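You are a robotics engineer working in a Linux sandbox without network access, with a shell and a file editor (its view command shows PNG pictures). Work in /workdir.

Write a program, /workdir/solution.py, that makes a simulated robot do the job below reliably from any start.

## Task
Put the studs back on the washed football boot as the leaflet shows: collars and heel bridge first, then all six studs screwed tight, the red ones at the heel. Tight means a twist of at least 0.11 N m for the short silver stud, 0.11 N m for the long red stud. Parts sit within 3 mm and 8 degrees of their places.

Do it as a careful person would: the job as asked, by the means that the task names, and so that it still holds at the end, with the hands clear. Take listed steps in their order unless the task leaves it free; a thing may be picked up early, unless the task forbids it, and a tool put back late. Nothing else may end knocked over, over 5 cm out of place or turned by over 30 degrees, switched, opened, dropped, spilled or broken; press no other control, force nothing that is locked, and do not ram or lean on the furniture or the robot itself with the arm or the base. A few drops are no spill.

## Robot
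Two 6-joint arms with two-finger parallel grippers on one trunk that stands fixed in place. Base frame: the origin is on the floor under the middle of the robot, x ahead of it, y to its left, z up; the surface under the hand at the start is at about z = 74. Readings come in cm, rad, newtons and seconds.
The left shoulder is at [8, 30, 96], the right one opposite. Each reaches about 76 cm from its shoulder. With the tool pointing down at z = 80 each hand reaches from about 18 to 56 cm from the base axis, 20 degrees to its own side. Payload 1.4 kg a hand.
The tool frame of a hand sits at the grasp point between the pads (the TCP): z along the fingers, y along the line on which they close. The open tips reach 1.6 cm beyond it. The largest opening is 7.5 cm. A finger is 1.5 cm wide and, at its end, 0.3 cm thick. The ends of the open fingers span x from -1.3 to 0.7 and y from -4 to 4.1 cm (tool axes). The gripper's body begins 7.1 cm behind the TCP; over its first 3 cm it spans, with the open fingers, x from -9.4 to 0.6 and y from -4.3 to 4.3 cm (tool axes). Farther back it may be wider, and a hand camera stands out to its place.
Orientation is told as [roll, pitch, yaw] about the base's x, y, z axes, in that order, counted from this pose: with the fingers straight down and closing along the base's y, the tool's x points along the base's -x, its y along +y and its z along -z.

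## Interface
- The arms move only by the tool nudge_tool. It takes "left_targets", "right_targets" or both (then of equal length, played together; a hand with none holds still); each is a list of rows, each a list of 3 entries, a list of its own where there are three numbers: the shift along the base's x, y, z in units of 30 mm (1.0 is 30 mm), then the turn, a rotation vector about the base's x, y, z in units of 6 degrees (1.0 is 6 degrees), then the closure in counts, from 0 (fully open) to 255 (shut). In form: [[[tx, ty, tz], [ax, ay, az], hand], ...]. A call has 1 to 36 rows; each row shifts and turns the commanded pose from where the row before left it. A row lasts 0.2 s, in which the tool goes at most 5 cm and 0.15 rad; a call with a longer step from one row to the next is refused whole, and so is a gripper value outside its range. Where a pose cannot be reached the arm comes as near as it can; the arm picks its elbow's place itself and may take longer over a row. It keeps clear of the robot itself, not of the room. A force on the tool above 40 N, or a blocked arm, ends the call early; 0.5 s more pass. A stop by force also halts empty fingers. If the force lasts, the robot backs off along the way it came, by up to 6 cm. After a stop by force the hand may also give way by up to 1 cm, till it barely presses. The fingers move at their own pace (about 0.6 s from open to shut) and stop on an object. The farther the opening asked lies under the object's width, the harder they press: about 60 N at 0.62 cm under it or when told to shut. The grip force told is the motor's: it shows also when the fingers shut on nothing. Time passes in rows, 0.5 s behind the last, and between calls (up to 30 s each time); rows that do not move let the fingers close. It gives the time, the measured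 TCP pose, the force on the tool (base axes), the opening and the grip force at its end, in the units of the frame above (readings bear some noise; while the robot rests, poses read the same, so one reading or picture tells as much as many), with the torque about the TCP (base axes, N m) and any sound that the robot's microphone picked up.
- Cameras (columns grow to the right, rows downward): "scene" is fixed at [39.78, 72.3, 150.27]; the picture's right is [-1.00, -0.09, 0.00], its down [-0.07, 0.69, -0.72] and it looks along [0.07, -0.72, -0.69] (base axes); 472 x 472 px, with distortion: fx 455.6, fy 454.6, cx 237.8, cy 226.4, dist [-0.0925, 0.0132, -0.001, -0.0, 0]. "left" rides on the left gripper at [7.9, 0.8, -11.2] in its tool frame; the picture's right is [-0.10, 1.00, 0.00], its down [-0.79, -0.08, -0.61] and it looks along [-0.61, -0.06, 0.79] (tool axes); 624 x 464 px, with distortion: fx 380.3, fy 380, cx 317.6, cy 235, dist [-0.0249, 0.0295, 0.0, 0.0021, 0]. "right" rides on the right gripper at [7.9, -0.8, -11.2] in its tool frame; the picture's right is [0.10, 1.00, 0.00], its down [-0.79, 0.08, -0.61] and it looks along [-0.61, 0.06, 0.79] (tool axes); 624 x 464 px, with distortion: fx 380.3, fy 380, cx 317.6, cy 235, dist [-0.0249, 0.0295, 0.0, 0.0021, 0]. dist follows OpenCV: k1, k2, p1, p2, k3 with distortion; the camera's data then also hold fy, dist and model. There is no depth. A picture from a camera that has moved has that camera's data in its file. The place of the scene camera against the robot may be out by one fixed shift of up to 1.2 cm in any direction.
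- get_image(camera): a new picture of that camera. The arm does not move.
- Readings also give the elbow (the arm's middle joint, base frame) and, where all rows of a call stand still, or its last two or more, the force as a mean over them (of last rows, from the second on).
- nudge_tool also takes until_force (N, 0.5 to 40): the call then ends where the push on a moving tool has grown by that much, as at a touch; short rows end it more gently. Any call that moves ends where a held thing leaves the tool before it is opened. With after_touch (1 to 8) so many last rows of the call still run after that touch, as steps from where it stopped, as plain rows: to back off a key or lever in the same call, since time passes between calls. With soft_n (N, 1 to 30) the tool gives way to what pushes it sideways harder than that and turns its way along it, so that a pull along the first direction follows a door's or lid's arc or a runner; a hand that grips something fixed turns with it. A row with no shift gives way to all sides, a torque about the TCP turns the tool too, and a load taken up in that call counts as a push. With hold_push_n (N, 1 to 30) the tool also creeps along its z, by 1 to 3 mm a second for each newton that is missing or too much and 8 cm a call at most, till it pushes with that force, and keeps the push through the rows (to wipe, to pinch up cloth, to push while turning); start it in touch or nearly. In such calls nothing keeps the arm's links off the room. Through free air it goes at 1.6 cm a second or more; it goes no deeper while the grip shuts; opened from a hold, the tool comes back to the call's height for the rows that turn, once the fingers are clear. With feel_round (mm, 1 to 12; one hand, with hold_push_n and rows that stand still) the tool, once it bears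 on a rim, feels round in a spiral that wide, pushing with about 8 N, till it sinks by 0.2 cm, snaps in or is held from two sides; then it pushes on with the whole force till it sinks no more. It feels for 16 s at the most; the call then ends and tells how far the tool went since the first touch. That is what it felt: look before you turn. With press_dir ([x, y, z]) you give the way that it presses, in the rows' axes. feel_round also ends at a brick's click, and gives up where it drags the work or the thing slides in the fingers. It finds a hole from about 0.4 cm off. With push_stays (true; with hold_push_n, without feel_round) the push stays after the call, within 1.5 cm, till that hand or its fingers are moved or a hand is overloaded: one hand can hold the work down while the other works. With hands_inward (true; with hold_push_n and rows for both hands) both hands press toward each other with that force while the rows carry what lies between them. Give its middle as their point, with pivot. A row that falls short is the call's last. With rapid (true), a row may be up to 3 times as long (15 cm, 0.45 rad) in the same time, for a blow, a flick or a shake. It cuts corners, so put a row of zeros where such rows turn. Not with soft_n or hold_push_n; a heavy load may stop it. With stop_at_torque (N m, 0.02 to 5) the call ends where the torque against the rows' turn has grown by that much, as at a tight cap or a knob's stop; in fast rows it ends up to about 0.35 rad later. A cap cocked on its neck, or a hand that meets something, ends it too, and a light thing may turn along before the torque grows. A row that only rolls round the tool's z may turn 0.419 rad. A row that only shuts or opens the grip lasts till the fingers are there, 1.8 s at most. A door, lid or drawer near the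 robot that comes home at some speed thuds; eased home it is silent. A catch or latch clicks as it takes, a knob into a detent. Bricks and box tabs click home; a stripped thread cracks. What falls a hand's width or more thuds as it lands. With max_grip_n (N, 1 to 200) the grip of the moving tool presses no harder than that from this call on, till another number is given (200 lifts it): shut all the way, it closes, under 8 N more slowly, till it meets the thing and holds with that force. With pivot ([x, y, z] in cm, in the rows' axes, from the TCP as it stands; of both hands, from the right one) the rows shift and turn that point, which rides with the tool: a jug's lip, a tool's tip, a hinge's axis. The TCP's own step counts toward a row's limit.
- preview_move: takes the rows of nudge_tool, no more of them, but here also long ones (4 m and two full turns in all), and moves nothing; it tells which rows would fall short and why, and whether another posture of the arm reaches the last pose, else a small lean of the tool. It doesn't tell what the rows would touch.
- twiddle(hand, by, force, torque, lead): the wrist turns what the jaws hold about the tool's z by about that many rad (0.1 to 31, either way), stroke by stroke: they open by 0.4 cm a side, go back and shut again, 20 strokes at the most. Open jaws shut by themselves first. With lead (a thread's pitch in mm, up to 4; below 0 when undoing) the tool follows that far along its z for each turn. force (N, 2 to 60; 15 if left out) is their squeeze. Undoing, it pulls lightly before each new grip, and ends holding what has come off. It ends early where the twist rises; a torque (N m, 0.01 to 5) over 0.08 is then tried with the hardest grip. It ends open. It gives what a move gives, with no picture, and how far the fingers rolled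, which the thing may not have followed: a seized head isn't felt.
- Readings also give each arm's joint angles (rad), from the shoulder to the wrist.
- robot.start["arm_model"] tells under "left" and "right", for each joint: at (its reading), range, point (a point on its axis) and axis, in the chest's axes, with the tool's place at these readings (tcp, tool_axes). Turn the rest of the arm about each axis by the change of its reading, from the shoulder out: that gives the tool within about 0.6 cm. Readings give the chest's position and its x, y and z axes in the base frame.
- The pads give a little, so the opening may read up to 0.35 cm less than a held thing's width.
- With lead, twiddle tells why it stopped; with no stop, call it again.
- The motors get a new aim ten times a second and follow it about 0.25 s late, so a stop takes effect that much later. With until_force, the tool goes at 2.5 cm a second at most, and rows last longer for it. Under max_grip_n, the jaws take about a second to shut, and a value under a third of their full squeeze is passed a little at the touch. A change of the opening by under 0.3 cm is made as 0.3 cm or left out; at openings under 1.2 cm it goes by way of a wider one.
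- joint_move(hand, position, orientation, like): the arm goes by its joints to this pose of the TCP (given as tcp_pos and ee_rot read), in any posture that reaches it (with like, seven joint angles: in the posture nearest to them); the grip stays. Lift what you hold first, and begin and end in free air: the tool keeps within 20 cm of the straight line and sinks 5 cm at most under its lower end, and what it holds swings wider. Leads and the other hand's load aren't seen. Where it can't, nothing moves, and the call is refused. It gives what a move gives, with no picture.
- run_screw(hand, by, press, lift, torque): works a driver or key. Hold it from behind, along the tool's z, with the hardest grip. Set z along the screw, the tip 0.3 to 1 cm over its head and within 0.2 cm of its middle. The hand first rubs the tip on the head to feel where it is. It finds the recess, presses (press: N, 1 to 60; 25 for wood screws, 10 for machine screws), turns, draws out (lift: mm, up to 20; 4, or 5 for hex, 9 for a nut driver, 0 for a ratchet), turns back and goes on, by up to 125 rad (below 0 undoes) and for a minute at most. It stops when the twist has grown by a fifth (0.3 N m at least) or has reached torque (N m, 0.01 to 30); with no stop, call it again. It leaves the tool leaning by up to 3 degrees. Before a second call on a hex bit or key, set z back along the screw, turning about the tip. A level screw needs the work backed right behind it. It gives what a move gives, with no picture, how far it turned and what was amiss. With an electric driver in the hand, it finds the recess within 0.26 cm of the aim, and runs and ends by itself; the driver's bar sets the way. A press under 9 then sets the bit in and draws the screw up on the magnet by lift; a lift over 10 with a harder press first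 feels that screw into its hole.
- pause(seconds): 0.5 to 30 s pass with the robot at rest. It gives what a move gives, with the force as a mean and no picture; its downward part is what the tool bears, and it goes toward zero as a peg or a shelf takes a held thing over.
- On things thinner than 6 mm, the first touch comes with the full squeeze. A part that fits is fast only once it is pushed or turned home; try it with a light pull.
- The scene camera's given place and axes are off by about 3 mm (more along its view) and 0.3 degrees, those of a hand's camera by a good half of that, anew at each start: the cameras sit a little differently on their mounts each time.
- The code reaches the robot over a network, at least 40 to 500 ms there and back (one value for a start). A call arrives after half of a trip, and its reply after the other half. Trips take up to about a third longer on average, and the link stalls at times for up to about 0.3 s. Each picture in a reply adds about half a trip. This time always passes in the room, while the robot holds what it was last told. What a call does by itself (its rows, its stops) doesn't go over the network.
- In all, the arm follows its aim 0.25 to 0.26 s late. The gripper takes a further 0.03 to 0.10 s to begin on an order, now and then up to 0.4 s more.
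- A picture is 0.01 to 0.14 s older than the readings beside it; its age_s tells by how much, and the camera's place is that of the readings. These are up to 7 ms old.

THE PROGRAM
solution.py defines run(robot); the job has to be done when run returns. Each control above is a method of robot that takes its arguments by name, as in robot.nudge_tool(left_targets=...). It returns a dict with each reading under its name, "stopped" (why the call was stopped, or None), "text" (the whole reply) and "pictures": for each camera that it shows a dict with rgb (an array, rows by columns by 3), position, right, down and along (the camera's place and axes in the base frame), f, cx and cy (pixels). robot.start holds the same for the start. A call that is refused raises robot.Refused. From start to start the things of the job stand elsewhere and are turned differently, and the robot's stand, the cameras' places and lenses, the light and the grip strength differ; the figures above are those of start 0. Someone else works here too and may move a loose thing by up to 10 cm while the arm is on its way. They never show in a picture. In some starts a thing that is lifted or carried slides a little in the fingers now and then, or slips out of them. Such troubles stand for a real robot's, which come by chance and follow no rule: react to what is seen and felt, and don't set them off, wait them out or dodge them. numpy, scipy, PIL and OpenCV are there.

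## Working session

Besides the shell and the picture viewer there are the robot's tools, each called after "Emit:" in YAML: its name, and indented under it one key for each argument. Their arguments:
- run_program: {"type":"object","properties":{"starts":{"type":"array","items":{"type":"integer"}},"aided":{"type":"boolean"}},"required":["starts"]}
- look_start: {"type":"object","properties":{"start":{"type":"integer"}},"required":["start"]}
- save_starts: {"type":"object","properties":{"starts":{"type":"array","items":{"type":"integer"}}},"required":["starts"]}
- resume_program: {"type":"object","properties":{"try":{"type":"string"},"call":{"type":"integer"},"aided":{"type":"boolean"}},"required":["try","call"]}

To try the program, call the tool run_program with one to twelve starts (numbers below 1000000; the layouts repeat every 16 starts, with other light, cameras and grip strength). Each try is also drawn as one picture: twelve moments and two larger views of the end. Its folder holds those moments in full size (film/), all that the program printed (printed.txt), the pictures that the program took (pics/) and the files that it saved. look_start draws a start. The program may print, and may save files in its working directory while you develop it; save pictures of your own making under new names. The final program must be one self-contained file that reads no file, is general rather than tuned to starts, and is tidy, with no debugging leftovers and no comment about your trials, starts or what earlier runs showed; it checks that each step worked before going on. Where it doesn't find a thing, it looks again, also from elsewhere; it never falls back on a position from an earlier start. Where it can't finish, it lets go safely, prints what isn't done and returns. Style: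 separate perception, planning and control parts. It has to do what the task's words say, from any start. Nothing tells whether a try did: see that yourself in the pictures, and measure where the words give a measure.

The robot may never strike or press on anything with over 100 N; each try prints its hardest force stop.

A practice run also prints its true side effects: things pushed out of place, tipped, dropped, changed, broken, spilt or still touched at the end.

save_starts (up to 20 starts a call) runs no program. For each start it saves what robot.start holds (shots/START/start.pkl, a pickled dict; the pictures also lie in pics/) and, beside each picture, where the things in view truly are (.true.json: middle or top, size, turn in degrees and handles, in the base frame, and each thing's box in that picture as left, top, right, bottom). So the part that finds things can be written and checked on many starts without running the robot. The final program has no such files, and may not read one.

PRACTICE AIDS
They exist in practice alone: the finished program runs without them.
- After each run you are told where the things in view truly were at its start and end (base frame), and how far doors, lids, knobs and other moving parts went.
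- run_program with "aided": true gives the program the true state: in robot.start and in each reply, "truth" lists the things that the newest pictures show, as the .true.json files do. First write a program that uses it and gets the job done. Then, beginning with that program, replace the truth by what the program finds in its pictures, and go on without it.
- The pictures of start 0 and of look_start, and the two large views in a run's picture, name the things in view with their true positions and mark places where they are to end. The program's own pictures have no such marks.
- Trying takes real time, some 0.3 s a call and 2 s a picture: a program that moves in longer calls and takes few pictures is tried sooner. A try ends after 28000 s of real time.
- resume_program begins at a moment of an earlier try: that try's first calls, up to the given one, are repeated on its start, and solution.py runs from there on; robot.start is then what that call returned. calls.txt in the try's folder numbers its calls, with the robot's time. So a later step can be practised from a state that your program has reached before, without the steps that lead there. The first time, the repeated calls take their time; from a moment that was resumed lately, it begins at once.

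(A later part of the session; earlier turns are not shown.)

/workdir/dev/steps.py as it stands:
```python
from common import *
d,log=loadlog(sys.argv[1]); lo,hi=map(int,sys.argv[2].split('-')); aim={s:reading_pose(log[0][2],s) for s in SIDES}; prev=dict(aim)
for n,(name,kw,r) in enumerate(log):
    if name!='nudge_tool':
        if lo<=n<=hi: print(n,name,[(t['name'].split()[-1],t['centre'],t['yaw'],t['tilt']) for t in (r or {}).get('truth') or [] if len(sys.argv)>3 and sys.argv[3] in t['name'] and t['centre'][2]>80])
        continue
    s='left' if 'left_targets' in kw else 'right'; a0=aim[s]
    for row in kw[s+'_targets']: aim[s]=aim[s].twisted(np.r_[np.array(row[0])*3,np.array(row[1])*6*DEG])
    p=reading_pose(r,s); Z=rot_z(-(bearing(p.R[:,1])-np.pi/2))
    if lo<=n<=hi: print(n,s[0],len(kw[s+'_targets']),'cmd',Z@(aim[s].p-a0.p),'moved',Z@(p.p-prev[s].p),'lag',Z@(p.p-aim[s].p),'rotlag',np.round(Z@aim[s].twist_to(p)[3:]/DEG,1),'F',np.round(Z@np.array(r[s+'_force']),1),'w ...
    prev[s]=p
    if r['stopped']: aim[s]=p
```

```bash
cd /workdir/dev; python steps.py 043_223 280-425 | cut -c1-220
```

```text
280 r 1 cmd [-0. -0.  0.] moved [0.16 0.21 0.26] lag [-0.27 -0.17 -0.02] rotlag [0.  0.7 0.3] F [-0.4 -0.1 -0.1] w 2.9 
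281 r 16 cmd [-0.69 -0.55  0.29] moved [-0.84 -0.39 -0.31] lag [-0.15  0.47 -0.62] rotlag [ 1.5  0.7 -0. ] F [-0.8  5.5 -1.5] w 2.9 
282 r 2 cmd [ 0.08 -0.12  0.35] moved [ 0.24 -0.38  0.86] lag [ 0.01  0.22 -0.11] rotlag [0.3 0.2 0.3] F [-0.1  0.3 -0.9] w 2.9 
283 r 2 cmd [-0.13  0.26 -0.56] moved [-0.17  0.3  -0.87] lag [-0.03  0.25 -0.42] rotlag [0.4 0.2 0. ] F [ 0.1 -0.7 -1. ] w 2.9 
284 r 1 cmd [ 0.   -0.02  0.21] moved [ 0.01 -0.12  0.39] lag [-0.02  0.16 -0.25] rotlag [0.2 0.1 0.1] F [ 0.1  0.8 -0.2] w 2.9 
285 r 1 cmd [0. 0. 0.] moved [0.02 0.   0.25] lag [-0.    0.16  0.  ] rotlag [ 0.2 -0.1  0.1] F [ 0.7 -2.4  0.6] w 1.29 
286 r 16 cmd [-0.74  0.43 -0.3 ] moved [-0.87  0.44  0.13] lag [-0.26 -0.08  0.43] rotlag [0.2 0.5 0.5] F [-1.2 -9.3  0.6] w 1.29 
287 r 1 cmd [0. 0. 0.] moved [ 0.09 -0.04 -0.07] lag [-0.17 -0.12  0.36] rotlag [0.1 0.2 0.3] F [-0.6  1.2  0.9] w 2.9 
288 r 16 cmd [-0.65 -0.63  0.5 ] moved [-0.82 -0.52 -0.42] lag [-0.19  0.32 -0.56] rotlag [ 1.2  0.6 -0.3] F [ 3.2 -8.7  2.3] w 2.9 
289 r 1 cmd [0. 0. 0.] moved [ 0.23 -0.47  1.16] lag [ 0.04 -0.15  0.6 ] rotlag [-0.4 -0.4  0.1] F [ 1.7 -4.3  1.8] w 0.0 
290 r 1 cmd [-0. -0.  0.] moved [-0.05 -0.04 -0.46] lag [-0.01 -0.19  0.14] rotlag [-0.6 -0.5  0.1] F [ 1.9 -9.7  1. ] w 2.9 
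291 get_image []
292 r 4 cmd [ 0.43  0.65 -0.75] moved [ 0.42  0.83 -1.01] lag [-0.02 -0.02 -0.12] rotlag [-0.1 -0.3  0.3] F [-0.3 -1.9  0.2] w 2.9 
293 r 2 cmd [-0.36 -0.22  0.25] moved [-0.27 -0.02  0.25] lag [ 0.06  0.19 -0.13] rotlag [ 0.1 -0.2  0.3] F [-0.3  5.6 -2.1] w 2.9 
294 r 1 cmd [0. 0. 0.] moved [-0.08 -0.33  0.17] lag [-0.02 -0.14  0.04] rotlag [-0.4 -0.2  0.1] F [ 1.9 -2.2  0.1] w 1.29 
295 r 16 cmd [-0.5   0.46  0.  ] moved [-0.72  0.   -0.24] lag [-0.09 -0.4  -0.2 ] rotlag [-0.7  0.9  0.2] F [ -2.2 -11.6  -1. ] w 1.29 
296 r 1 cmd [ 0. -0. -0.] moved [0.01 0.32 0.35] lag [-0.08 -0.08  0.15] rotlag [-0.1  0.3  0. ] F [3.9 7.6 1.7] w 2.9 
297 r 16 cmd [-0.58 -0.59  0.54] moved [-0.6  -0.53  0.16] lag [-0.04  0.16 -0.23] rotlag [ 0.7  0.4 -0.2] F [0.2 2.2 0.7] w 2.9 
298 get_image []
299 pause []
300 get_image []
301 r 4 cmd [-0.51  0.88 -1.01] moved [-0.49  0.75 -0.91] lag [-0.03  0.03 -0.13] rotlag [0.1 0.  0.2] F [ 2.9 -8.9  0.5] w 2.9 
302 r 3 cmd [ 0.33 -0.52  0.57] moved [ 0.22 -0.55  0.88] lag [-0.14 -0.01  0.18] rotlag [ 0.1  0.1 -0.1] F [-0.8 -0.3 -0.3] w 2.9 
303 r 2 cmd [ 0.35  0.16 -0.23] moved [ 0.23  0.27 -0.52] lag [-0.26  0.11 -0.11] rotlag [ 0.2  0.1 -0.1] F [  2.5 -14.    1.2] w 2.9 
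304 r 1 cmd [ 0.11 -0.07  0.13] moved [ 0.09 -0.12  0.34] lag [-0.28  0.06  0.1 ] rotlag [ 0.1  0.  -0.2] F [ 0.5 -0.2  0.8] w 2.9 
305 r 1 cmd [0. 0. 0.] moved [-0.02 -0.12 -0.09] lag [-0.3  -0.06  0.01] rotlag [-0.2  0.  -0.2] F [-0.8  6.1  0. ] w 1.29 
306 r 16 cmd [-0.24  0.13 -0.02] moved [-0.77 -0.01 -0.35] lag [-0.34 -0.36 -0.32] rotlag [-1.3  1.2  0.2] F [-1.7 -7.5  0.7] w 1.29 
307 r 1 cmd [ 0. -0. -0.] moved [0.11 0.32 0.44] lag [-0.23 -0.05  0.12] rotlag [-0.   0.8  0.2] F [-0.3 -0.9  0. ] w 2.9 
308 r 16 cmd [-0.6  -0.47  0.37] moved [-0.93 -0.32 -0.01] lag [-0.25  0.38 -0.25] rotlag [1.  0.4 0.1] F [-0.6  6.9 -1.7] w 2.9 
309 r 1 cmd [0. 0. 0.] moved [ 0.23 -0.53  1.22] lag [-0.02 -0.15  0.97] rotlag [-1.  -1.6 -0.2] F [-0.   1.2  0. ] w 0.0 stopped in row 1 (right hand): the held thing left the tool; the commanded pose is now the measure
310 r 1 cmd [0. 0. 0.] moved [-0.    0.02 -0.03] lag [-0.    0.02 -0.03] rotlag [ 0.   0.1 -0. ] F [ 0.5 -0.3 -0.4] w 0.0 
311 r 1 cmd [ 0.  0. -0.] moved [-0.03 -0.04 -0.11] lag [-0.03 -0.02 -0.14] rotlag [-0.2 -0.   0. ] F [-1.  -0.9  0.1] w 2.9 
312 get_image []
313 r 4 cmd [ 0.26  0.53 -1.43] moved [ 0.32  0.7  -1.35] lag [ 0.03  0.15 -0.06] rotlag [-0.1  0.1 -0. ] F [ 0.  -2.3  0.2] w 2.9 
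314 r 1 cmd [0. 0. 0.] moved [ 0.03 -0.17  0.06] lag [ 0.06 -0.02  0.  ] rotlag [-0.7  0.1 -0.1] F [  2.5 -10.6   1.9] w 1.29 
315 r 16 cmd [-0.33  0.24  0.08] moved [-0.44 -0.14 -0.35] lag [-0.13 -0.32 -0.43] rotlag [-1.2  1.1  0.3] F [ -2.8 -12.9  -0.2] w 1.29 
316 r 1 cmd [ 0. -0.  0.] moved [0.13 0.3  0.34] lag [ 0.   -0.03 -0.09] rotlag [-0.1  0.4 -0.1] F [0.8 0.8 1. ] w 2.9 
317 r 16 cmd [-0.51 -0.59  0.32] moved [-0.48 -0.14 -0.24] lag [ 0.01  0.46 -0.65] rotlag [ 1.4  1.  -0.1] F [-0.4  2.5  1.4] w 2.9 
318 r 2 cmd [-0.21 -0.14  0.37] moved [-0.12 -0.55  0.82] lag [ 0.1   0.05 -0.2 ] rotlag [ 0.3  0.6 -0.1] F [0.2 0.7 0.7] w 2.9 
319 r 3 cmd [ 0.19  0.55 -0.5 ] moved [ 0.1   0.56 -0.67] lag [ 0.01  0.06 -0.36] rotlag [0.2 0.5 0.2] F [  2.8 -12.    1.8] w 2.9 
320 r 1 cmd [0. 0. 0.] moved [ 0.09 -0.1   0.21] lag [ 0.1  -0.04 -0.15] rotlag [0.  0.4 0.2] F [  3.1 -11.9   2.3] w 1.29 
321 r 16 cmd [-0.36  0.4  -0.15] moved [-0.62  0.   -0.29] lag [-0.27 -0.29 -0.29] rotlag [-0.8  1.2  0.6] F [ -2.4 -10.3  -0.5] w 1.29 
322 r 1 cmd [-0.  0.  0.] moved [0.11 0.29 0.42] lag [-0.16  0.    0.13] rotlag [0.1 0.9 0.3] F [1.7 5.5 2. ] w 2.9 
323 r 16 cmd [-0.63 -0.62  0.51] moved [-0.74 -0.35 -0.17] lag [-0.03  0.41 -0.55] rotlag [1.1 0.7 0.2] F [-0.2  2.4  0.6] w 2.9 
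324 r 1 cmd [0. 0. 0.] moved [ 0.32 -0.75  1.06] lag [ 0.3  -0.34  0.51] rotlag [-1.4 -0.7  0. ] F [-2.  10.4 -1.3] w 0.0 
325 r 1 cmd [-0.  0.  0.] moved [ 0.01  0.38 -0.13] lag [0.3  0.04 0.38] rotlag [-0.4 -0.4  0.3] F [-0.5  2.7 -0.8] w 2.9 
326 get_image []
327 r 4 cmd [-0.48  0.01 -1.06] moved [-0.6  -0.01 -1.25] lag [0.19 0.02 0.19] rotlag [-0.2 -0.1  0.2] F [ 0.9 -2.5  0.3] w 2.9 
328 r 2 cmd [0.44 0.43 0.23] moved [ 0.13  0.35 -0.46] lag [-0.13 -0.06 -0.5 ] rotlag [0.3 0.5 0.1] F [ 0.6 -2.8  0.1] w 2.9 
329 r 2 cmd [0.22 0.07 0.48] moved [0.27 0.09 0.53] lag [-0.08 -0.04 -0.45] rotlag [0.2 0.3 0.1] F [ 0.9 -6.8  0.7] w 2.9 
330 r 1 cmd [0. 0. 0.] moved [ 0.01 -0.01  0.21] lag [-0.07 -0.05 -0.24] rotlag [-0.2  0.2  0. ] F [-1.1  1.1  0.1] w 1.29 
331 r 16 cmd [-0.27  0.35 -0.17] moved [-0.7   0.1  -0.15] lag [-0.36 -0.29 -0.22] rotlag [-0.6  1.3  0.8] F [-0.8 -2.7 -0.1] w 1.29 
332 r 1 cmd [-0.  0. -0.] moved [0.17 0.22 0.33] lag [-0.19 -0.07  0.11] rotlag [0.  1.1 0.6] F [1.1 4.8 2.4] w 2.9 
333 r 16 cmd [-0.66 -0.6   0.55] moved [-0.88 -0.55 -0.29] lag [-0.18  0.24 -0.73] rotlag [1.  0.9 0.2] F [ 2.3 -6.6  0.8] w 2.9 
334 r 2 cmd [0.41 0.32 0.2 ] moved [ 0.43 -0.3   1.33] lag [-0.17 -0.38  0.4 ] rotlag [-1.   0.1 -0.1] F [-1.5  1.9 -0.4] w 2.9 
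335 r 4 cmd [-0.02  0.61 -1.22] moved [-0.12  0.88 -1.7 ] lag [-0.27 -0.1  -0.08] rotlag [-0.2  0.5 -0. ] F [  2.8 -10.2   1.4] w 2.9 
336 r 2 cmd [ 0.06 -0.16  0.36] moved [ 0.12 -0.05  0.32] lag [-0.21  0.01 -0.12] rotlag [ 0.   0.7 -0. ] F [-2.1  8.3 -2. ] w 2.9 
337 r 2 cmd [-0.29 -0.29  0.14] moved [-0.09 -0.24  0.24] lag [-0.01  0.06 -0.03] rotlag [-0.1  0.4  0.2] F [-2.6  8.6 -2.1] w 2.9 
338 r 1 cmd [0. 0. 0.] moved [ 0.09 -0.21 -0.02] lag [ 0.07 -0.15 -0.05] rotlag [-0.4  0.2  0.3] F [ 0.9 -1.5  1.5] w 1.29 
339 r 16 cmd [-0.41  0.36 -0.03] moved [-0.54  0.18  0.18] lag [-0.04 -0.03  0.16] rotlag [0.3 0.6 0.1] F [ 2.5 10.   1.8] w 1.29 
340 r 1 cmd [-0.  0.  0.] moved [-0.    0.02 -0.03] lag [-0.04 -0.01  0.13] rotlag [0.2 0.5 0.3] F [0.3 0.1 0.4] w 2.9 
341 r 16 cmd [-0.59 -0.55  0.66] moved [-0.74 -0.13 -0.42] lag [-0.14  0.46 -0.95] rotlag [1.4 1.1 0.1] F [-1.1  3.4 -1.1] w 2.9 
342 r 1 cmd [-0.   -0.15  0.3 ] moved [ 0.38 -0.78  1.72] lag [ 0.25 -0.17  0.47] rotlag [-1.1  0.2  0.2] F [ 1.  -3.7  1.9] w 2.9 
343 r 4 cmd [-0.36  0.6  -1.5 ] moved [-0.52  0.88 -2.42] lag [ 0.1   0.1  -0.44] rotlag [0.2 0.4 0.1] F [ 2.1 -5.2  1. ] w 2.9 
344 r 2 cmd [ 0.09 -0.15  0.67] moved [ 0.05 -0.18  0.87] lag [ 0.05  0.07 -0.25] rotlag [ 0.3  0.5 -0.1] F [ 0.4 -1.7 -0.9] w 2.9 
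345 r 1 cmd [0. 0. 0.] moved [-0.01 -0.13  0.14] lag [ 0.04 -0.06 -0.11] rotlag [-0.3  0.1  0. ] F [-0.2  1.5  0.4] w 1.29 
346 r 16 cmd [-0.63  0.63 -0.13] moved [-1.09  0.17 -0.28] lag [-0.43 -0.39 -0.26] rotlag [-1.4  1.4  0.5] F [ 3.4 10.4  3.3] w 1.29 
347 r 1 cmd [ 0. -0.  0.] moved [0.24 0.32 0.25] lag [-0.18 -0.07 -0.01] rotlag [-0.3  0.5  0.4] F [0.7 1.6 1.2] w 2.9 
348 r 16 cmd [-0.59 -0.64  0.77] moved [-0.66 -0.51 -0.09] lag [-0.03  0.32 -0.86] rotlag [ 1.   0.7 -0. ] F [  3.1 -11.1   2.2] w 2.9 
349 get_image []
350 pause []
351 get_image []
352 r 4 cmd [-0.15  1.01 -0.83] moved [-0.13  0.54 -0.22] lag [-0.01 -0.15 -0.25] rotlag [-0.2  0.3  0.2] F [-3.2 12.8 -1.3] w 2.9 
353 r 2 cmd [ 0.03 -0.41  0.28] moved [ 0.06 -0.16  0.36] lag [ 0.02  0.1  -0.17] rotlag [0.2 0.5 0. ] F [-0.1  2.1 -0.3] w 2.9 
354 r 1 cmd [-0.03 -0.19 -0.06] moved [ 0.03 -0.27 -0.02] lag [ 0.08  0.02 -0.14] rotlag [-0.1  0.2 -0.1] F [-1.9  8.7 -2.5] w 2.9 
355 r 1 cmd [0. 0. 0.] moved [ 0.   -0.13  0.02] lag [ 0.08 -0.11 -0.12] rotlag [-0.2  0.3 -0.1] F [-2.2 11.   0.4] w 1.27 
356 r 16 cmd [-0.58  0.53 -0.17] moved [-0.95  0.11 -0.23] lag [-0.31 -0.3  -0.17] rotlag [-1.   1.3  0.6] F [-0.7 -3.3 -1. ] w 1.27 
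357 r 1 cmd [-0. -0.  0.] moved [0.25 0.23 0.22] lag [-0.06 -0.07  0.05] rotlag [-0.2  0.9  0.4] F [ 0.4 -0.   0.6] w 2.88 
358 r 16 cmd [-0.66 -0.61  0.77] moved [-0.88 -0.4  -0.05] lag [-0.25  0.3  -0.78] rotlag [ 1.3  0.9 -0.2] F [  3.5 -12.    1.7] w 2.88 
359 r 1 cmd [0. 0. 0.] moved [ 0.3  -0.52  1.07] lag [ 0.05 -0.22  0.29] rotlag [-0.9 -0.4  0.2] F [-3.2 11.7 -0.7] w 0.0 
360 r 1 cmd [0. 0. 0.] moved [-0.04  0.19 -0.19] lag [ 0.01 -0.03  0.1 ] rotlag [-0.3 -0.2  0. ] F [-3.4 12.8 -3.1] w 2.9 
361 get_image []
362 r 4 cmd [ 0.3   0.26 -1.03] moved [ 0.25  0.27 -1.1 ] lag [-0.04 -0.02  0.03] rotlag [-0.3 -0.3  0.3] F [-0.6 -1.5 -0.1] w 2.9 
363 r 1 cmd [0. 0. 0.] moved [-0.    0.13  0.01] lag [-0.04  0.11  0.04] rotlag [ 0.4 -0.2 -0.2] F [ 0.9 -3.4  1.9] w 1.29 
364 r 16 cmd [-0.45  0.21  0.25] moved [-0.61 -0.02 -0.17] lag [-0.23 -0.32 -0.39] rotlag [-0.7  1.3  0.7] F [-0.3 -3.7 -0.4] w 1.29 
365 r 1 cmd [-0.  0.  0.] moved [0.13 0.29 0.37] lag [-0.1  -0.03 -0.02] rotlag [-0.1  0.8  0.1] F [ 3.3 10.9  2.3] w 2.9 
366 r 16 cmd [-0.59 -0.54  0.77] moved [-0.7  -0.31 -0.23] lag [-0.09  0.32 -1.02] rotlag [ 1.5  1.1 -0. ] F [ 1.  -2.1  0.4] w 2.9 
367 r 1 cmd [-0.1  -0.01  0.27] moved [ 0.06 -0.42  1.47] lag [ 0.08 -0.09  0.18] rotlag [-0.6  0.2  0.2] F [ 3.1 -9.1  1.5] w 2.9 
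368 r 4 cmd [ 0.11  0.56 -1.28] moved [-0.04  0.61 -1.73] lag [-0.08 -0.04 -0.27] rotlag [-0.1  0.4  0.1] F [ 0.1  1.7 -0.2] w 2.9 
369 r 1 cmd [ 0.03 -0.05  0.33] moved [ 0.02 -0.05  0.45] lag [-0.09 -0.04 -0.15] rotlag [-0.2  0.4 -0. ] F [-1.4  3.9 -0.7] w 2.9 
370 r 1 cmd [0. 0. 0.] moved [ 0.05 -0.15  0.11] lag [-0.04 -0.19 -0.04] rotlag [-0.2  0.5 -0. ] F [  2.5 -10.4   2.1] w 1.29 
371 r 16 cmd [-0.31  0.4  -0.08] moved [-0.62  0.03 -0.21] lag [-0.12 -0.31 -0.16] rotlag [-0.9  1.2  0.2] F [ -4.  -13.6   0.6] w 1.29 
372 r 1 cmd [ 0. -0.  0.] moved [ 0.12  0.32 -0.07] lag [-0.01  0.01 -0.23] rotlag [-0.1  0.6  0.3] F [-1.1 -1.5  0. ] w 2.9 
373 r 16 cmd [-0.6  -0.58  0.77] moved [-0.72 -0.4   0.39] lag [-0.1   0.18 -0.61] rotlag [ 1.   0.9 -0.1] F [ 0.3  1.1 -0.1] w 2.9 
374 r 1 cmd [0. 0. 0.] moved [ 0.26 -0.4   0.9 ] lag [ 0.16 -0.22  0.29] rotlag [-0.8 -0.5  0.1] F [-0.7  0.4  1.2] w 0.0 
375 r 1 cmd [ 0. -0. -0.] moved [-0.18  0.09 -0.55] lag [-0.02 -0.13 -0.26] rotlag [0.1 0.1 0. ] F [  4.5 -11.6   1.7] w 2.9 
376 get_image []
377 pause []
378 get_image []
379 r 1 cmd [0. 0. 0.] moved [ 0.07  0.18 -0.1 ] lag [ 0.05  0.05 -0.36] rotlag [0.4 0.3 0. ] F [  2.4 -11.1   2.3] w 1.29 
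380 r 16 cmd [-0.63  0.39 -0.71] moved [-1.01 -0.32 -0.74] lag [-0.45 -0.69 -0.39] rotlag [-1.9  2.   0.8] F [-0.9 -1.6  1. ] w 1.29 
381 r 1 cmd [-0.  0. -0.] moved [0.36 0.65 0.77] lag [-0.08 -0.05  0.38] rotlag [-0.   0.4  0.1] F [1.9 3.9 1.8] w 2.9 
382 r 16 cmd [-0.65 -0.34  0.63] moved [-0.72 -0.05 -0.35] lag [-0.07  0.38 -0.6 ] rotlag [1.4 1.  0.1] F [ 0.1  4.2 -1.2] w 2.9 
383 r 1 cmd [0. 0. 0.] moved [ 0.14 -0.56  0.95] lag [ 0.08 -0.18  0.35] rotlag [-0.7 -0.3  0.2] F [-0.2 -0.   0.6] w 0.0 
384 r 1 cmd [-0.  0.  0.] moved [ 0.06 -0.01 -0.02] lag [ 0.14 -0.19  0.33] rotlag [-1.  -0.3  0.2] F [-1.1  1.8  0. ] w 2.9 
385 get_image []
386 r 4 cmd [ 0.05  0.45 -1.18] moved [-0.06  0.56 -1.72] lag [ 0.03 -0.08 -0.21] rotlag [-0.1  0.  -0. ] F [-0.9  2.  -0.7] w 2.9 
387 r 2 cmd [0.03 0.   0.59] moved [-0.06  0.08  0.38] lag [-0.06 -0.01 -0.42] rotlag [ 0.5  0.3 -0.2] F [0.4 2.6 0. ] w 2.9 
388 r 1 cmd [ 0.05 -0.06  0.15] moved [-0.01 -0.21  0.28] lag [-0.12 -0.15 -0.29] rotlag [ 0.2  0.3 -0. ] F [  2.9 -11.    1.1] w 2.9 
389 r 1 cmd [0. 0. 0.] moved [0.03 0.09 0.1 ] lag [-0.09 -0.06 -0.19] rotlag [-0.1  0.2 -0.1] F [ 0.6 -1.7  0.5] w 1.29 
390 r 3 cmd [-0.26  0.22 -0.74] moved [ 0.5 -0.4  0.9] lag [ 0.69 -0.71  1.46] rotlag [-1.9 -3.1  1.1] F [-5.8  6.4  0.7] w 1.29 
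391 r 3 cmd [-0.14  0.17 -0.21] moved [-0.96  0.51 -1.43] lag [ 0.07 -0.08  0.23] rotlag [ 0.8 -0.1  0.5] F [ 1.9 -1.2  3.3] w 1.29 
392 r 3 cmd [-0.06  0.1  -0.05] moved [-0.05  0.02 -0.01] lag [ 0.1  -0.13  0.28] rotlag [ 0.5 -0.   0.2] F [5.7 1.  1.7] w 1.29 
393 r 3 cmd [0.04 0.12 0.12] moved [-0.07  0.24  0.04] lag [0.03 0.03 0.2 ] rotlag [0.6 0.  0.6] F [-4.1 -2.5 -0.8] w 1.27 
394 r 3 cmd [0.11 0.22 0.27] moved [-0.09  0.28  0.22] lag [-0.18  0.1   0.15] rotlag [0.6 0.3 0.5] F [-6.6 -8.7 -0.6] w 1.29 
395 r 3 cmd [0.12 0.4  0.37] moved [-0.05 -0.07 -0.18] lag [-0.37 -0.43 -0.4 ] rotlag [-1.5  1.6  0.4] F [ -2.5 -10.5  -0.1] w 1.27 
396 r 1 cmd [0. 0. 0.] moved [0.21 0.31 0.26] lag [-0.15 -0.13 -0.14] rotlag [-0.3  0.8  0.1] F [-0.  -2.8 -0.2] w 2.88 
397 r 16 cmd [-0.66 -0.61  0.64] moved [-0.7  -0.58  0.09] lag [-0.07  0.22 -0.7 ] rotlag [0.9 0.9 0. ] F [ 0.9 -2.   0.4] w 2.88 
398 r 1 cmd [0. 0. 0.] moved [ 0.22 -0.49  1.09] lag [ 0.15 -0.27  0.39] rotlag [-0.7  0.1  0.2] F [ 2.6 -5.6  3.2] w 0.0 
399 r 1 cmd [-0. -0.  0.] moved [-0.02  0.1  -0.14] lag [ 0.13 -0.17  0.25] rotlag [-0.2  0.3  0.2] F [ 1.6 -4.6  1.6] w 2.9 
400 get_image []
401 r 3 cmd [-0.17  0.1  -0.94] moved [-0.27  0.22 -1.05] lag [ 0.03 -0.05  0.14] rotlag [-0.4  0.3 -0.1] F [-2.8 13.3 -3. ] w 2.9 
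402 r 1 cmd [0. 0. 0.] moved [ 0.05  0.12 -0.04] lag [0.08 0.07 0.1 ] rotlag [0.2 0.2 0.1] F [-0.6  2.4  0. ] w 1.29 
403 r 3 cmd [-0.02  0.52 -0.15] moved [ 1.   -0.69  1.94] lag [ 1.08 -1.11  2.19] rotlag [-3.5 -4.2  0.9] F [ 0.2 -0.7  3.5] w 1.29 
404 r 3 cmd [-0.19  0.23 -0.24] moved [-1.59  1.01 -2.53] lag [ 0.    0.11 -0.11] rotlag [0.4 0.2 0.5] F [-4.4  2.  -0.2] w 1.29 
405 r 3 cmd [-0.09  0.12 -0.07] moved [-0.03 -0.07  0.02] lag [ 0.03 -0.09 -0.01] rotlag [0.4 0.4 0.7] F [5.  1.2 0.6] w 1.29 
406 r 3 cmd [0.03 0.12 0.11] moved [-0.05  0.23  0.11] lag [-0.02  0.04 -0.01] rotlag [0.2 0.4 0.9] F [2.5 0.9 1.5] w 1.29 
407 r 3 cmd [0.1  0.22 0.26] moved [0.07 0.15 0.15] lag [-0.07 -0.04 -0.13] rotlag [-0.1  0.8  0.9] F [-7.3 -9.8 -0.1] w 1.3 
408 r 3 cmd [0.12 0.41 0.37] moved [-0.21  0.05 -0.06] lag [-0.38 -0.42 -0.56] rotlag [-2.2  2.   1.1] F [-0.  -5.3  0.9] w 1.32 
409 r 1 cmd [ 0. -0. -0.] moved [0.13 0.23 0.31] lag [-0.25 -0.18 -0.25] rotlag [-1.4  1.6  1.1] F [-0.1 -1.7 -0.7] w 2.92 
410 r 17 cmd [-0.67 -0.57  0.69] moved [-0.78 -0.72  0.35] lag [-0.15  0.15 -0.6 ] rotlag [1.  0.9 0. ] F [-0.5  2.2 -0.3] w 2.92 
411 get_image []
412 pause []
413 get_image []
414 r 4 cmd [ 0.01  0.97 -0.69] moved [ 0.07  0.41 -0.74] lag [-0.09 -0.4  -0.65] rotlag [-0.7  0.3  0.1] F [-0.6  3.3 -0.5] w 2.92 
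415 r 2 cmd [ 0.28 -0.1   0.61] moved [0.2  0.1  1.18] lag [-0.17 -0.2  -0.08] rotlag [-0.2  0.6  0.1] F [-1.3  2.1 -1.9] w 2.92 
416 r 2 cmd [ 0.05 -0.16 -0.39] moved [ 0.04 -0.04 -0.49] lag [-0.18 -0.08 -0.18] rotlag [ 0.   0.5 -0.2] F [-1.   5.  -0.6] w 2.92 
417 r 1 cmd [0. 0. 0.] moved [-0.03 -0.27  0.  ] lag [-0.21 -0.35 -0.18] rotlag [-0.6  0.4 -0.1] F [ 1.2 -4.5  0. ] w 1.33 
418 r 3 cmd [-0.34 -0.09 -0.73] moved [ 0.51 -0.4   0.91] lag [ 0.76 -0.71  1.46] rotlag [-2.3 -3.1  1.2] F [ 2.1 -0.4  0.5] w 1.45 
419 r 3 cmd [-0.14  0.16 -0.21] moved [-0.69  0.48 -1.44] lag [ 0.42 -0.08  0.23] rotlag [ 0.3 -0.4  0.6] F [ 2.9 -1.   2.4] w 1.43 
420 r 3 cmd [-0.06  0.1  -0.05] moved [ 0.11  0.07 -0.08] lag [0.59 0.04 0.2 ] rotlag [ 0.3 -0.9  1.2] F [3.  0.2 0.2] w 1.29 
421 r 3 cmd [0.04 0.12 0.12] moved [ 0.59 -0.02  0.71] lag [1.08 0.12 0.79] rotlag [ 1.6 -2.2 -0.1] F [ 0.1 -0.9  0.4] w 0.01 stopped in row 3 (right hand): the held thing left the tool; the commanded pose is now the mea
422 r 1 cmd [0. 0. 0.] moved [-0.01 -0.01 -0.02] lag [-0.01 -0.01 -0.02] rotlag [0. 0. 0.] F [ 0.5 -0.7  0.1] w 0.01 
423 r 1 cmd [-0.  0.  3.] moved [-0.07  0.02  2.24] lag [-0.08  0.01 -0.78] rotlag [-0.6  1.1 -0.1] F [-2.2 -2.7 -2.8] w 1.02 
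424 r 1 cmd [-0. -0.  0.] moved [ 0.03 -0.06  0.26] lag [-0.05 -0.04 -0.52] rotlag [-0.4  0.8 -0.1] F [1.4 0.9 0.5] w 2.92 
425 r 11 cmd [-0.42  0.08 -2.5 ] moved [-0.47  0.54 -2.49] lag [-0.1   0.5  -0.51] rotlag [0.8 1.1 0.1] F [-0.8  5.4 -0.3] w 2.92 
```

```bash
cd /workdir; cat src/g_planning.py; sed -n 60,195p src/a_geometry.py
```

```text
# =============================================================================
# Planning: grips, viewpoints and routes
# =============================================================================

Grip = namedtuple("Grip", "tool width merit")        # the tool's pose in the frame of the part
Stance = namedtuple("Stance", "score tool way")      # the way leads up from the tool's pose
Transfer = namedtuple("Transfer", "score arm part grip goal")
TIP_LIFT = 0.25
OPEN_BY = 1.7
HEX_WIDTH = 1.4
SCREW_OPENING = 2.9


def lying(pose):
    return pose.R[2, 2] < 0.5


def on_table(pose):
    return pose.p[2] < TABLE_Z + 1.5


def grips_for(kind, pose, exact):
    """The ways to take a part that rests like this; exact ones leave no doubt how it lies in the fingers."""
    frame, best_tilt, tilts = Pose(), 33, (15, 25, 33, 40, 45, 50, 53)
    if kind == "collar":
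        spots = [((0, 0), 0, 2.1, 0.0)]
    elif kind == "bridge":
        spots = [((-0.2, 0), yaw, 1.2, -0.01 * abs(yaw)) for yaw in ((0,) if exact else (0, -15, 15))]
        if not exact:
            spots += [((-2, 0), yaw, 2.1, -0.1 - 0.005 * abs(yaw)) for yaw in (0, -15, 15, -30, 30)]
            spots += [((0, 0), 90, 6.0, -0.35)]
    elif lying(pose):
        frame = resting(kind, (0, 0), 0).inverse().shifted([-TABLE_Z, 0, 0])
        spots = [((0.12, 0), 0, HEX_WIDTH, -0.2)]
        if exact:
            best_tilt, tilts = -10, (-26, -18, -10, -3)
        else:
            length = np.ptp(np.vstack([hull.points for hull in STUD_FACETS[kind]])[:, 2])
            spots = [((0, 0), side + yaw, HEX_WIDTH, -0.2 - 0.008 * abs(yaw)) for side in (0, 180) for yaw in (0, -12, 12, -24, 24)]
            spots += [((length / 2 - SHANK_LENGTH - HEX_MIDDLE[2], 0), yaw, length, -0.5) for yaw in (90, -90)]
    else:
        spots = [((0, 0), 0, HEX_WIDTH, 0.0)]
    if not exact:
        tilts += (0, -15, -30)
    return [Grip(frame @ pinch([*spot, TIP_LIFT], yaw * DEG, tilt * DEG), width, merit - 0.004 * abs(tilt - best_tilt))
            for spot, yaw, width, merit in spots for tilt in tilts]


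def like_poses(kind, pose):
    """The poses in which a part looks as it does in this one."""
    turns = np.arange(0, 360, 360 if lying(pose) else 180 if kind == "bridge" else 10) * DEG
    return [Pose(pose.p, pose.R @ rot_z(turn)) for turn in turns]


def load_spheres(part):
    xs = (-2, 0, 2) if part.kind == "bridge" else (0,)
    return np.c_[part.local.apply([[x, 0, 0.3] for x in xs]), np.full(len(xs), 1.2)]


def off_radial(arm, pose):
    """The angle by which the hand is turned from the arm's own direction."""
    return wrap(bearing(pose.R[:, 1]) - np.pi / 2 - bearing(pose.p - arm.model.base))


class Planner:
    """Plans for the room as it is believed to be now; the ignored things are no obstacles."""

    def __init__(self, room, *ignored):
        self.room, self.comforts = room, {}
        things = [thing for thing in room.things() if not isinstance(thing.holder, Hand)]
        self.solids = [solid for thing in things if thing not in ignored for solid in thing.solids()]

    def gaps(self, spheres):
        """Each sphere's distance from the nearest obstacle."""
        flat = spheres.reshape(-1, 4)
        gaps = flat[:, 2] - TABLE_Z
        for shape, pose in self.solids:
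            local = pose.local(flat[:, :3])
            near = np.linalg.norm(local - shape.middle, axis=1) < shape.radius + 4 + flat[:, 3]
            if near.any():
                gaps[near] = np.minimum(gaps[near], shape.distance(local[near]))
        return (gaps - flat[:, 3]).reshape(spheres.shape[:-1])

    def comfort(self, arm, pose, width, room=0.0):
        """1 where the arm takes the pose with ease and keeps clear, below 0 where it can't."""
        key = (arm.side, pose.p.tobytes(), pose.R.tobytes(), width, room)
        if key not in self.comforts:
            q = arm.model.solve(pose)
            q = arm.hand.joints_for(pose) if arm.model.ease(q) > -0.4 else q
            comfort = min(arm.model.ease(q), 1.0)
            if comfort > 0:
                spheres = arm.hand.body(q, hand_spheres(width))
                wanted = np.minimum(0.35 + 0.08 * np.linalg.norm(spheres[:, :3] - pose.apply(FINGER_END), axis=1), 2.5)
                comfort = min(comfort, np.min((self.gaps(spheres) - room) / wanted))
            self.comforts[key] = comfort
        return self.comforts[key]

    def stance(self, arm, kind, pose, grip, taking=False):
        """The best way to hold a part at a pose with this grip; from the table it may be taken at a slant."""
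        best = Stance(0.0, None, UP)
        tools = sorted((like @ grip.tool for like in like_poses(kind, pose)), key=lambda tool: abs(off_radial(arm, tool)))
        for tool, slant in itertools.product(tools, (0, 1) if taking and on_table(pose) else (0,)):
            cost, comfort = 0.1 * (abs(off_radial(arm, tool)) + slant), 1.0
            way = UP - slant * np.cross(tool.R[:, 1], UP)
            for height, leeway in ((0, 1), (3.5, 2), (1.7, 2)):
                if comfort - cost > best.score:
                    comfort = min(comfort, leeway * self.comfort(arm, tool.shifted(height * way), grip.width + OPEN_BY))
            if comfort - cost > best.score:
                best = Stance(comfort - cost, tool, way)
        return best

    def transfer(self, arms, part, start, goal, least=0.0):
        """The best way to bring a part from one pose to another with one grip, or None."""
        best, grips = None, grips_for(part.kind, start, exact=not on_table(goal))
        for arm, grip in itertools.product(arms, sorted(grips, key=lambda grip: -grip.merit)):
            score = 1.0
            for pose in (start, goal):
                if score + grip.merit > (best.score if best else -1) and score > least:
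                    score = min(score, self.stance(arm, part.kind, pose, grip, pose is start).score)
            if score > least and score + grip.merit > (best.score if best else -1):
                best = Transfer(score + grip.merit, arm, part, grip, goal)
        return best

    def free_spots(self, kind):
        """Poses in which a part can rest on the open table in front of the boot."""
        boot = self.room.boot.pose
        for x, y in itertools.product((-15, -21, -27), (-9, 3, -21, 15)):
            place = boot.apply([x, y, 0])
            if self.gaps(np.array([[*place[:2], TABLE_Z + 9, 0], [*place[:2], TABLE_Z + 5, 0]])).min() > 4.9:
                for yaw in range(0, {"collar": 30, "bridge": 180}.get(kind, 360), 30):
                    yield resting(kind, place, yaw * DEG)

    def detour(self, arms, part, goal):
        """A first transfer to a spot on the table from which a second one reaches the goal, or None."""
        best = Transfer(-1.0, None, part, None, None)
        for spot in self.free_spots(part.kind) if part.holder is None else ():
            second = self.transfer(arms, part, spot, goal)
            first = second and second.score > best.score and self.transfer(arms, part, part.pose, spot)
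            if first and min(first.score, second.score) > best.score:
                best = first._replace(score=min(first.score, second.score))
            if best.score > 0.7:
                break
        return best if best.arm else None

    def in_sight(self, eye, point):
        return not any(shape.blocks(pose.local(eye), pose.local([point]), 0.3)[0]
                       for shape, pose in self.solids if shape.radius > 10)

    def viewpoint(self, arm, point, distance, turn=0.0, tilt=15 * DEG):
        """A pose from which the hand's camera sees the point below the fingers, and its score."""
        best = (0.0, None)
        choices = box(np.arange(-80, 81, 20) * DEG, np.arange(0, 51, 10) * DEG, distance * np.array([1, 1.2, 1.5, 2]))
        costs = np.abs(choices - [turn, tilt, distance]) @ [0.25, 0.3, 0.5 / distance]
        for cost, (yaw, lean, reach) in zip(np.sort(costs), choices[np.argsort(costs)]):
            if 2 - cost <= best[0]:
                break
            R = tool_rotation(bearing(point - arm.model.base) + yaw, lean)
            eye = point - reach * R @ [-0.4, 0, 0.917]
            pose = Pose(eye - R @ arm.mount.p, R)
            comfort = self.comfort(arm, pose, 7.5, room=2.5) if self.in_sight(eye, point) else -1
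            if comfort > 0 and 1 + comfort - cost > best[0]:
                best = (1 + comfort - cost, pose)
        return best

    def first_twist(self, arm, axis):
        """Poses that turn the tool clockwise round an upright axis: by 10 degrees, and on as far as there is room."""
        poses = [arm.hand.pose.turned(rot_z(-k * 5 * DEG), axis) for k in range(13)]
        return poses[:3] + list(itertools.takewhile(
            lambda pose: min(self.comfort(arm, pose.shifted(lift * UP), SCREW_OPENING) for lift in (0, 2)) > 0.5, poses[3:]))

    def sweep(self, arm, point, width):
        """The best stroke round an upright axis through a point: score, tilt, first and last yaw."""
        best = (0.0, None, None, None)
        yaws = bearing(point - arm.model.base) + np.arange(-75, 76, 7.5) * DEG
        for tilt in np.array([33, 40, 46, 52, 58]) * DEG:
            comfort = np.array([self.comfort(arm, pinch(point, yaw, tilt), width) for yaw in yaws])
            for steps, gain in ((16, 1.0), (14, 0.9), (8, 0.55), (6, 0.45), (4, 0.1), (2, 0.02)):
                worst = np.lib.stride_tricks.sliding_window_view(comfort, steps + 1).min(axis=1)
                scores = gain * np.minimum(worst / 0.6, 1) * (1 - 0.01 * np.abs(np.arange(len(worst)) + steps / 2 - 10))
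                k = scores.argmax()
                if scores[k] * (1 - 0.1 * tilt) > best[0]:
                    best = (scores[k] * (1 - 0.1 * tilt), tilt, yaws[k + steps], yaws[k])
        return best

    def stopovers(self, arm, q):
        """Postures above, behind and beside a given one, for getting to it or away from it."""
        pose, swing = arm.model.forward(q), rot_z(q[0])
        shifts = [[-back, 0, lift] for lift in (4, 9, 16, 24) for back in (0, 5, 12, 22)]
        shifts += [[-back, aside, lift] for back, lift in ((0, 2), (6, 8)) for aside in (-5, 5)] + [[-6, 0, 1.5]]
        poses = [pose.shifted(swing @ shift) for shift in shifts]
        poses += [Pose(arm.model.base + swing @ [out, 0, 5], tool_rotation(q[0], tilt * DEG)) for out, tilt in ((22, 8), (36, 25))]
        return [q] + [q for q in map(arm.model.solve, poses) if arm.model.ease(q) > 0.3]

    def route(self, arm, goal, spheres):
        """Postures that lead the hand, given as spheres, to a pose; None where there is no clear way."""
        ends = [arm.hand.q, arm.hand.joints_for(goal)]
        bodies = [arm.hand.body(q, spheres) for q in ends]
        end_gaps = [self.gaps(body) for body in bodies]
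        known = {}

        def clear(a, b, margin):
            """Whether a leg keeps the margin, which sets in gradually from the route's ends."""
            key = (a.tobytes(), b.tobytes())
            if key not in known:
                path = np.array([arm.hand.body(q, spheres) for q in np.linspace(a, b, int(length(a, b) / 2.5) + 2)])
                known[key] = self.gaps(path), [np.linalg.norm((path - body)[..., :3], axis=2) for body in bodies]
            gaps, ways = known[key]
            wanted = np.minimum(*[gap - 0.3 + 0.1 * margin * way for gap, way in zip(end_gaps, ways)])
            return np.all(gaps >= np.minimum(wanted, margin))

        def length(a, b):
            return np.linalg.norm((a - b) * [50, 45, 35, 22, 18, 9])

        ways = [(ends[0], a, b, ends[1]) for a, b in itertools.product(*[self.stopovers(arm, q) for q in ends])]
        ways.sort(key=lambda way: sum(length(a, b) + 5 * (a is not b) for a, b in zip(way, way[1:])))
        for margin, way in itertools.product((2.5, 1.6, 0.9), ways):
            if clear(*way[:2], margin) and clear(*way[2:], margin) and clear(*way[1:3], margin):
                return [b for a, b in zip(way, way[1:]) if a is not b]
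        return None


def level_gap(a, b):
    return np.hypot(a[0] - b[0], a[1] - b[1])


class Pose:
    """A rigid placement: position p and rotation R."""

    def __init__(self, p=(0, 0, 0), R=None):
        self.p = np.array(p, float)
        self.R = np.eye(3) if R is None else R

    def __matmul__(self, other):
        return Pose(self.p + self.R @ other.p, self.R @ other.R)

    def inverse(self):
        return Pose(-self.R.T @ self.p, self.R.T)

    def apply(self, points):
        return np.asarray(points, float) @ self.R.T + self.p

    def local(self, points):
        return (np.asarray(points, float) - self.p) @ self.R

    def shifted(self, shift):
        return Pose(self.p + shift, self.R)

    def turned(self, R, about):
        return Pose(about + R @ (self.p - about), R @ self.R)

    def twisted(self, twist):
        return Pose(self.p + twist[:3], rot_exp(twist[3:]) @ self.R)

    def twist_to(self, other):
        return np.r_[other.p - self.p, rot_log(other.R @ self.R.T)]


def tool_rotation(yaw, tilt, roll=0.0):
    """Fingers tilted forward from straight down, toward the bearing yaw."""
    return rot_z(yaw) @ rot_y(-tilt) @ rot_z(roll) @ TOOL_DOWN


def pinch(point, yaw, tilt):
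    """The tool's pose with the fingers' ends on both sides of a point and no lower than it."""
    R = tool_rotation(yaw, tilt)
    corners = np.array([[0.6, 0, 1.56], [-0.37, 0, 1.56]]) @ R.T
    middle = R @ [0.11 + 0.37 * np.clip(tilt / (30 * DEG), -0.25, 1), 0, 1.56]
    return Pose(np.array(point, float) - [middle[0], middle[1], corners[:, 2].min()], R)


class Kinematics:
    """Closed-form model of one arm: swing, shoulder, elbow, wrist pitch, wrist yaw, roll."""

    SHOULDER_OUT, UPPER_ARM, WRIST_LINK = 2.0, 26.4, 7.4
    FOREARM = np.array([24.5, 0.0, 6.0])
    FLANGE = np.array([[0.0, 0, 1], [0, 1, 0], [-1, 0, 0]])
    WRIST_TO_TCP = np.array([4.4, 0.0, 16.635])
    LOW = np.array([-2.5, -1.5, 0.36, -1.51, -1.51, -2.03])
    HIGH = np.array([2.5, 2.03, 3.0, 1.51, 1.51, 2.03])

    def __init__(self, side):
        self.base = np.array([6.0, 30.0 if side == "left" else -30.0, 96.0])

    def chain(self, q):
        """The tool's pose, and a point on each joint's axis with that axis."""
        R = rot_z(q[0])
        shoulder, across = self.base + R[:, 0] * self.SHOULDER_OUT, R[:, 1]
        R = R @ rot_y(q[1])
        elbow = shoulder + R[:, 2] * self.UPPER_ARM
        R = R @ rot_y(q[2] - np.pi / 2)
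        wrist = elbow + R @ self.FOREARM
        R = R @ rot_y(q[3])
        hand, yaw_axis = wrist + R[:, 0] * self.WRIST_LINK, R[:, 2]
        R = R @ rot_z(q[4]) @ rot_x(q[5]) @ self.FLANGE
        points = np.array([self.base, shoulder, elbow, wrist, hand, hand])
        axes = np.array([UP, across, across, across, yaw_axis, R[:, 2]])
        return Pose(hand + R @ self.WRIST_TO_TCP, R), points, axes

    def forward(self, q):
        return self.chain(q)[0]

    def solve(self, pose, least_bend=0.0):
        """Joint angles for a pose; beyond reach, those of the arm stretched toward it."""
        hand = pose.p - pose.R @ self.WRIST_TO_TCP - self.base
        swing = bearing(hand)
        M = rot_z(-swing) @ pose.R @ self.FLANGE.T
        pitch = np.arctan2(-M[2, 0], M[0, 0])
        out = np.hypot(*hand[:2]) - self.SHOULDER_OUT - self.WRIST_LINK * np.cos(pitch)
        rise = hand[2] + self.WRIST_LINK * np.sin(pitch)
        a, b = self.UPPER_ARM, np.linalg.norm(self.FOREARM)
        bend = np.arccos(np.clip((out**2 + rise**2 - a * a - b * b) / (2 * a * b), -1, np.cos(least_bend)))
        shoulder = np.arctan2(out, rise) - np.arctan2(b * np.sin(bend), a + b * np.cos(bend))
        elbow = bend + np.arctan2(self.FOREARM[2], self.FOREARM[0])
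        return np.array([swing, shoulder, elbow, pitch - shoulder - elbow + np.pi / 2,
                         np.arcsin(np.clip(M[1, 0], -1, 1)), np.arctan2(-M[1, 2], M[1, 1])])

    def attainable(self, pose):
        """The pose itself, or one that is drawn in and turned as far as the reach and the joints' ranges ask."""
        for _ in range(4):
            q = self.solve(pose, least_bend=0.27)
            kept = np.clip(q, self.LOW + 0.01, self.HIGH - 0.01)
            if np.array_equal(q, kept):
                break
            pose = Pose(pose.p, self.forward(kept).R)
        return self.forward(kept)

    def spare_reach(self, q):
        bend = q[2] - np.arctan2(self.FOREARM[2], self.FOREARM[0])
        return (self.UPPER_ARM + np.linalg.norm(self.FOREARM)) * (1 - np.cos(bend / 2))

    def ease(self, q):
        """1 or more well inside the joints' ranges and the reach, below 0 outside."""
        return min(np.min(q - self.LOW) / 0.2, np.min(self.HIGH - q) / 0.2, (self.spare_reach(q) - 0.4) / 1.8)

    def links(self, q):
        """Spheres (x, y, z, radius) that fill the arm from the middle of the upper arm to the wrist."""
        _, points, axes = self.chain(q)
        centres = np.vstack([np.linspace(points[1], points[2], 6)[3:], np.linspace(points[2], points[3], 7)[1:],
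                             points[4], points[4] + 4.5 * axes[4]])
        return np.c_[centres, [4.0] * 9 + [3.4] * 2]

    def error_basis(self, q):
        """Tool twists for joint offsets, a skewed gripper mount and sag, in units of their spread."""
        tool, points, axes = self.chain(q)
        joints = np.c_[np.cross(axes, tool.p - points), axes].T
        mount = np.kron(np.eye(2), tool.R)
        weight_at = points[5] + 7 * tool.R[:, 2]
        load = np.sum(axes * np.cross(weight_at - points, -UP), axis=1) / 30
        return np.c_[joints * [0.02, 0.015, 0.02, 0.04, 0.04, 0.04],
                     mount * [0.5, 0.5, 0.5, 0.04, 0.04, 0.04],
                     (joints * load)[:, 1:5] * [0.015, 0.02, 0.04, 0.04],
                     np.eye(6) * [0.3, 0.3, 0.3, 0.006, 0.006, 0.006]]


ARMS = {side: Kinematics(side) for side in SIDES}
```

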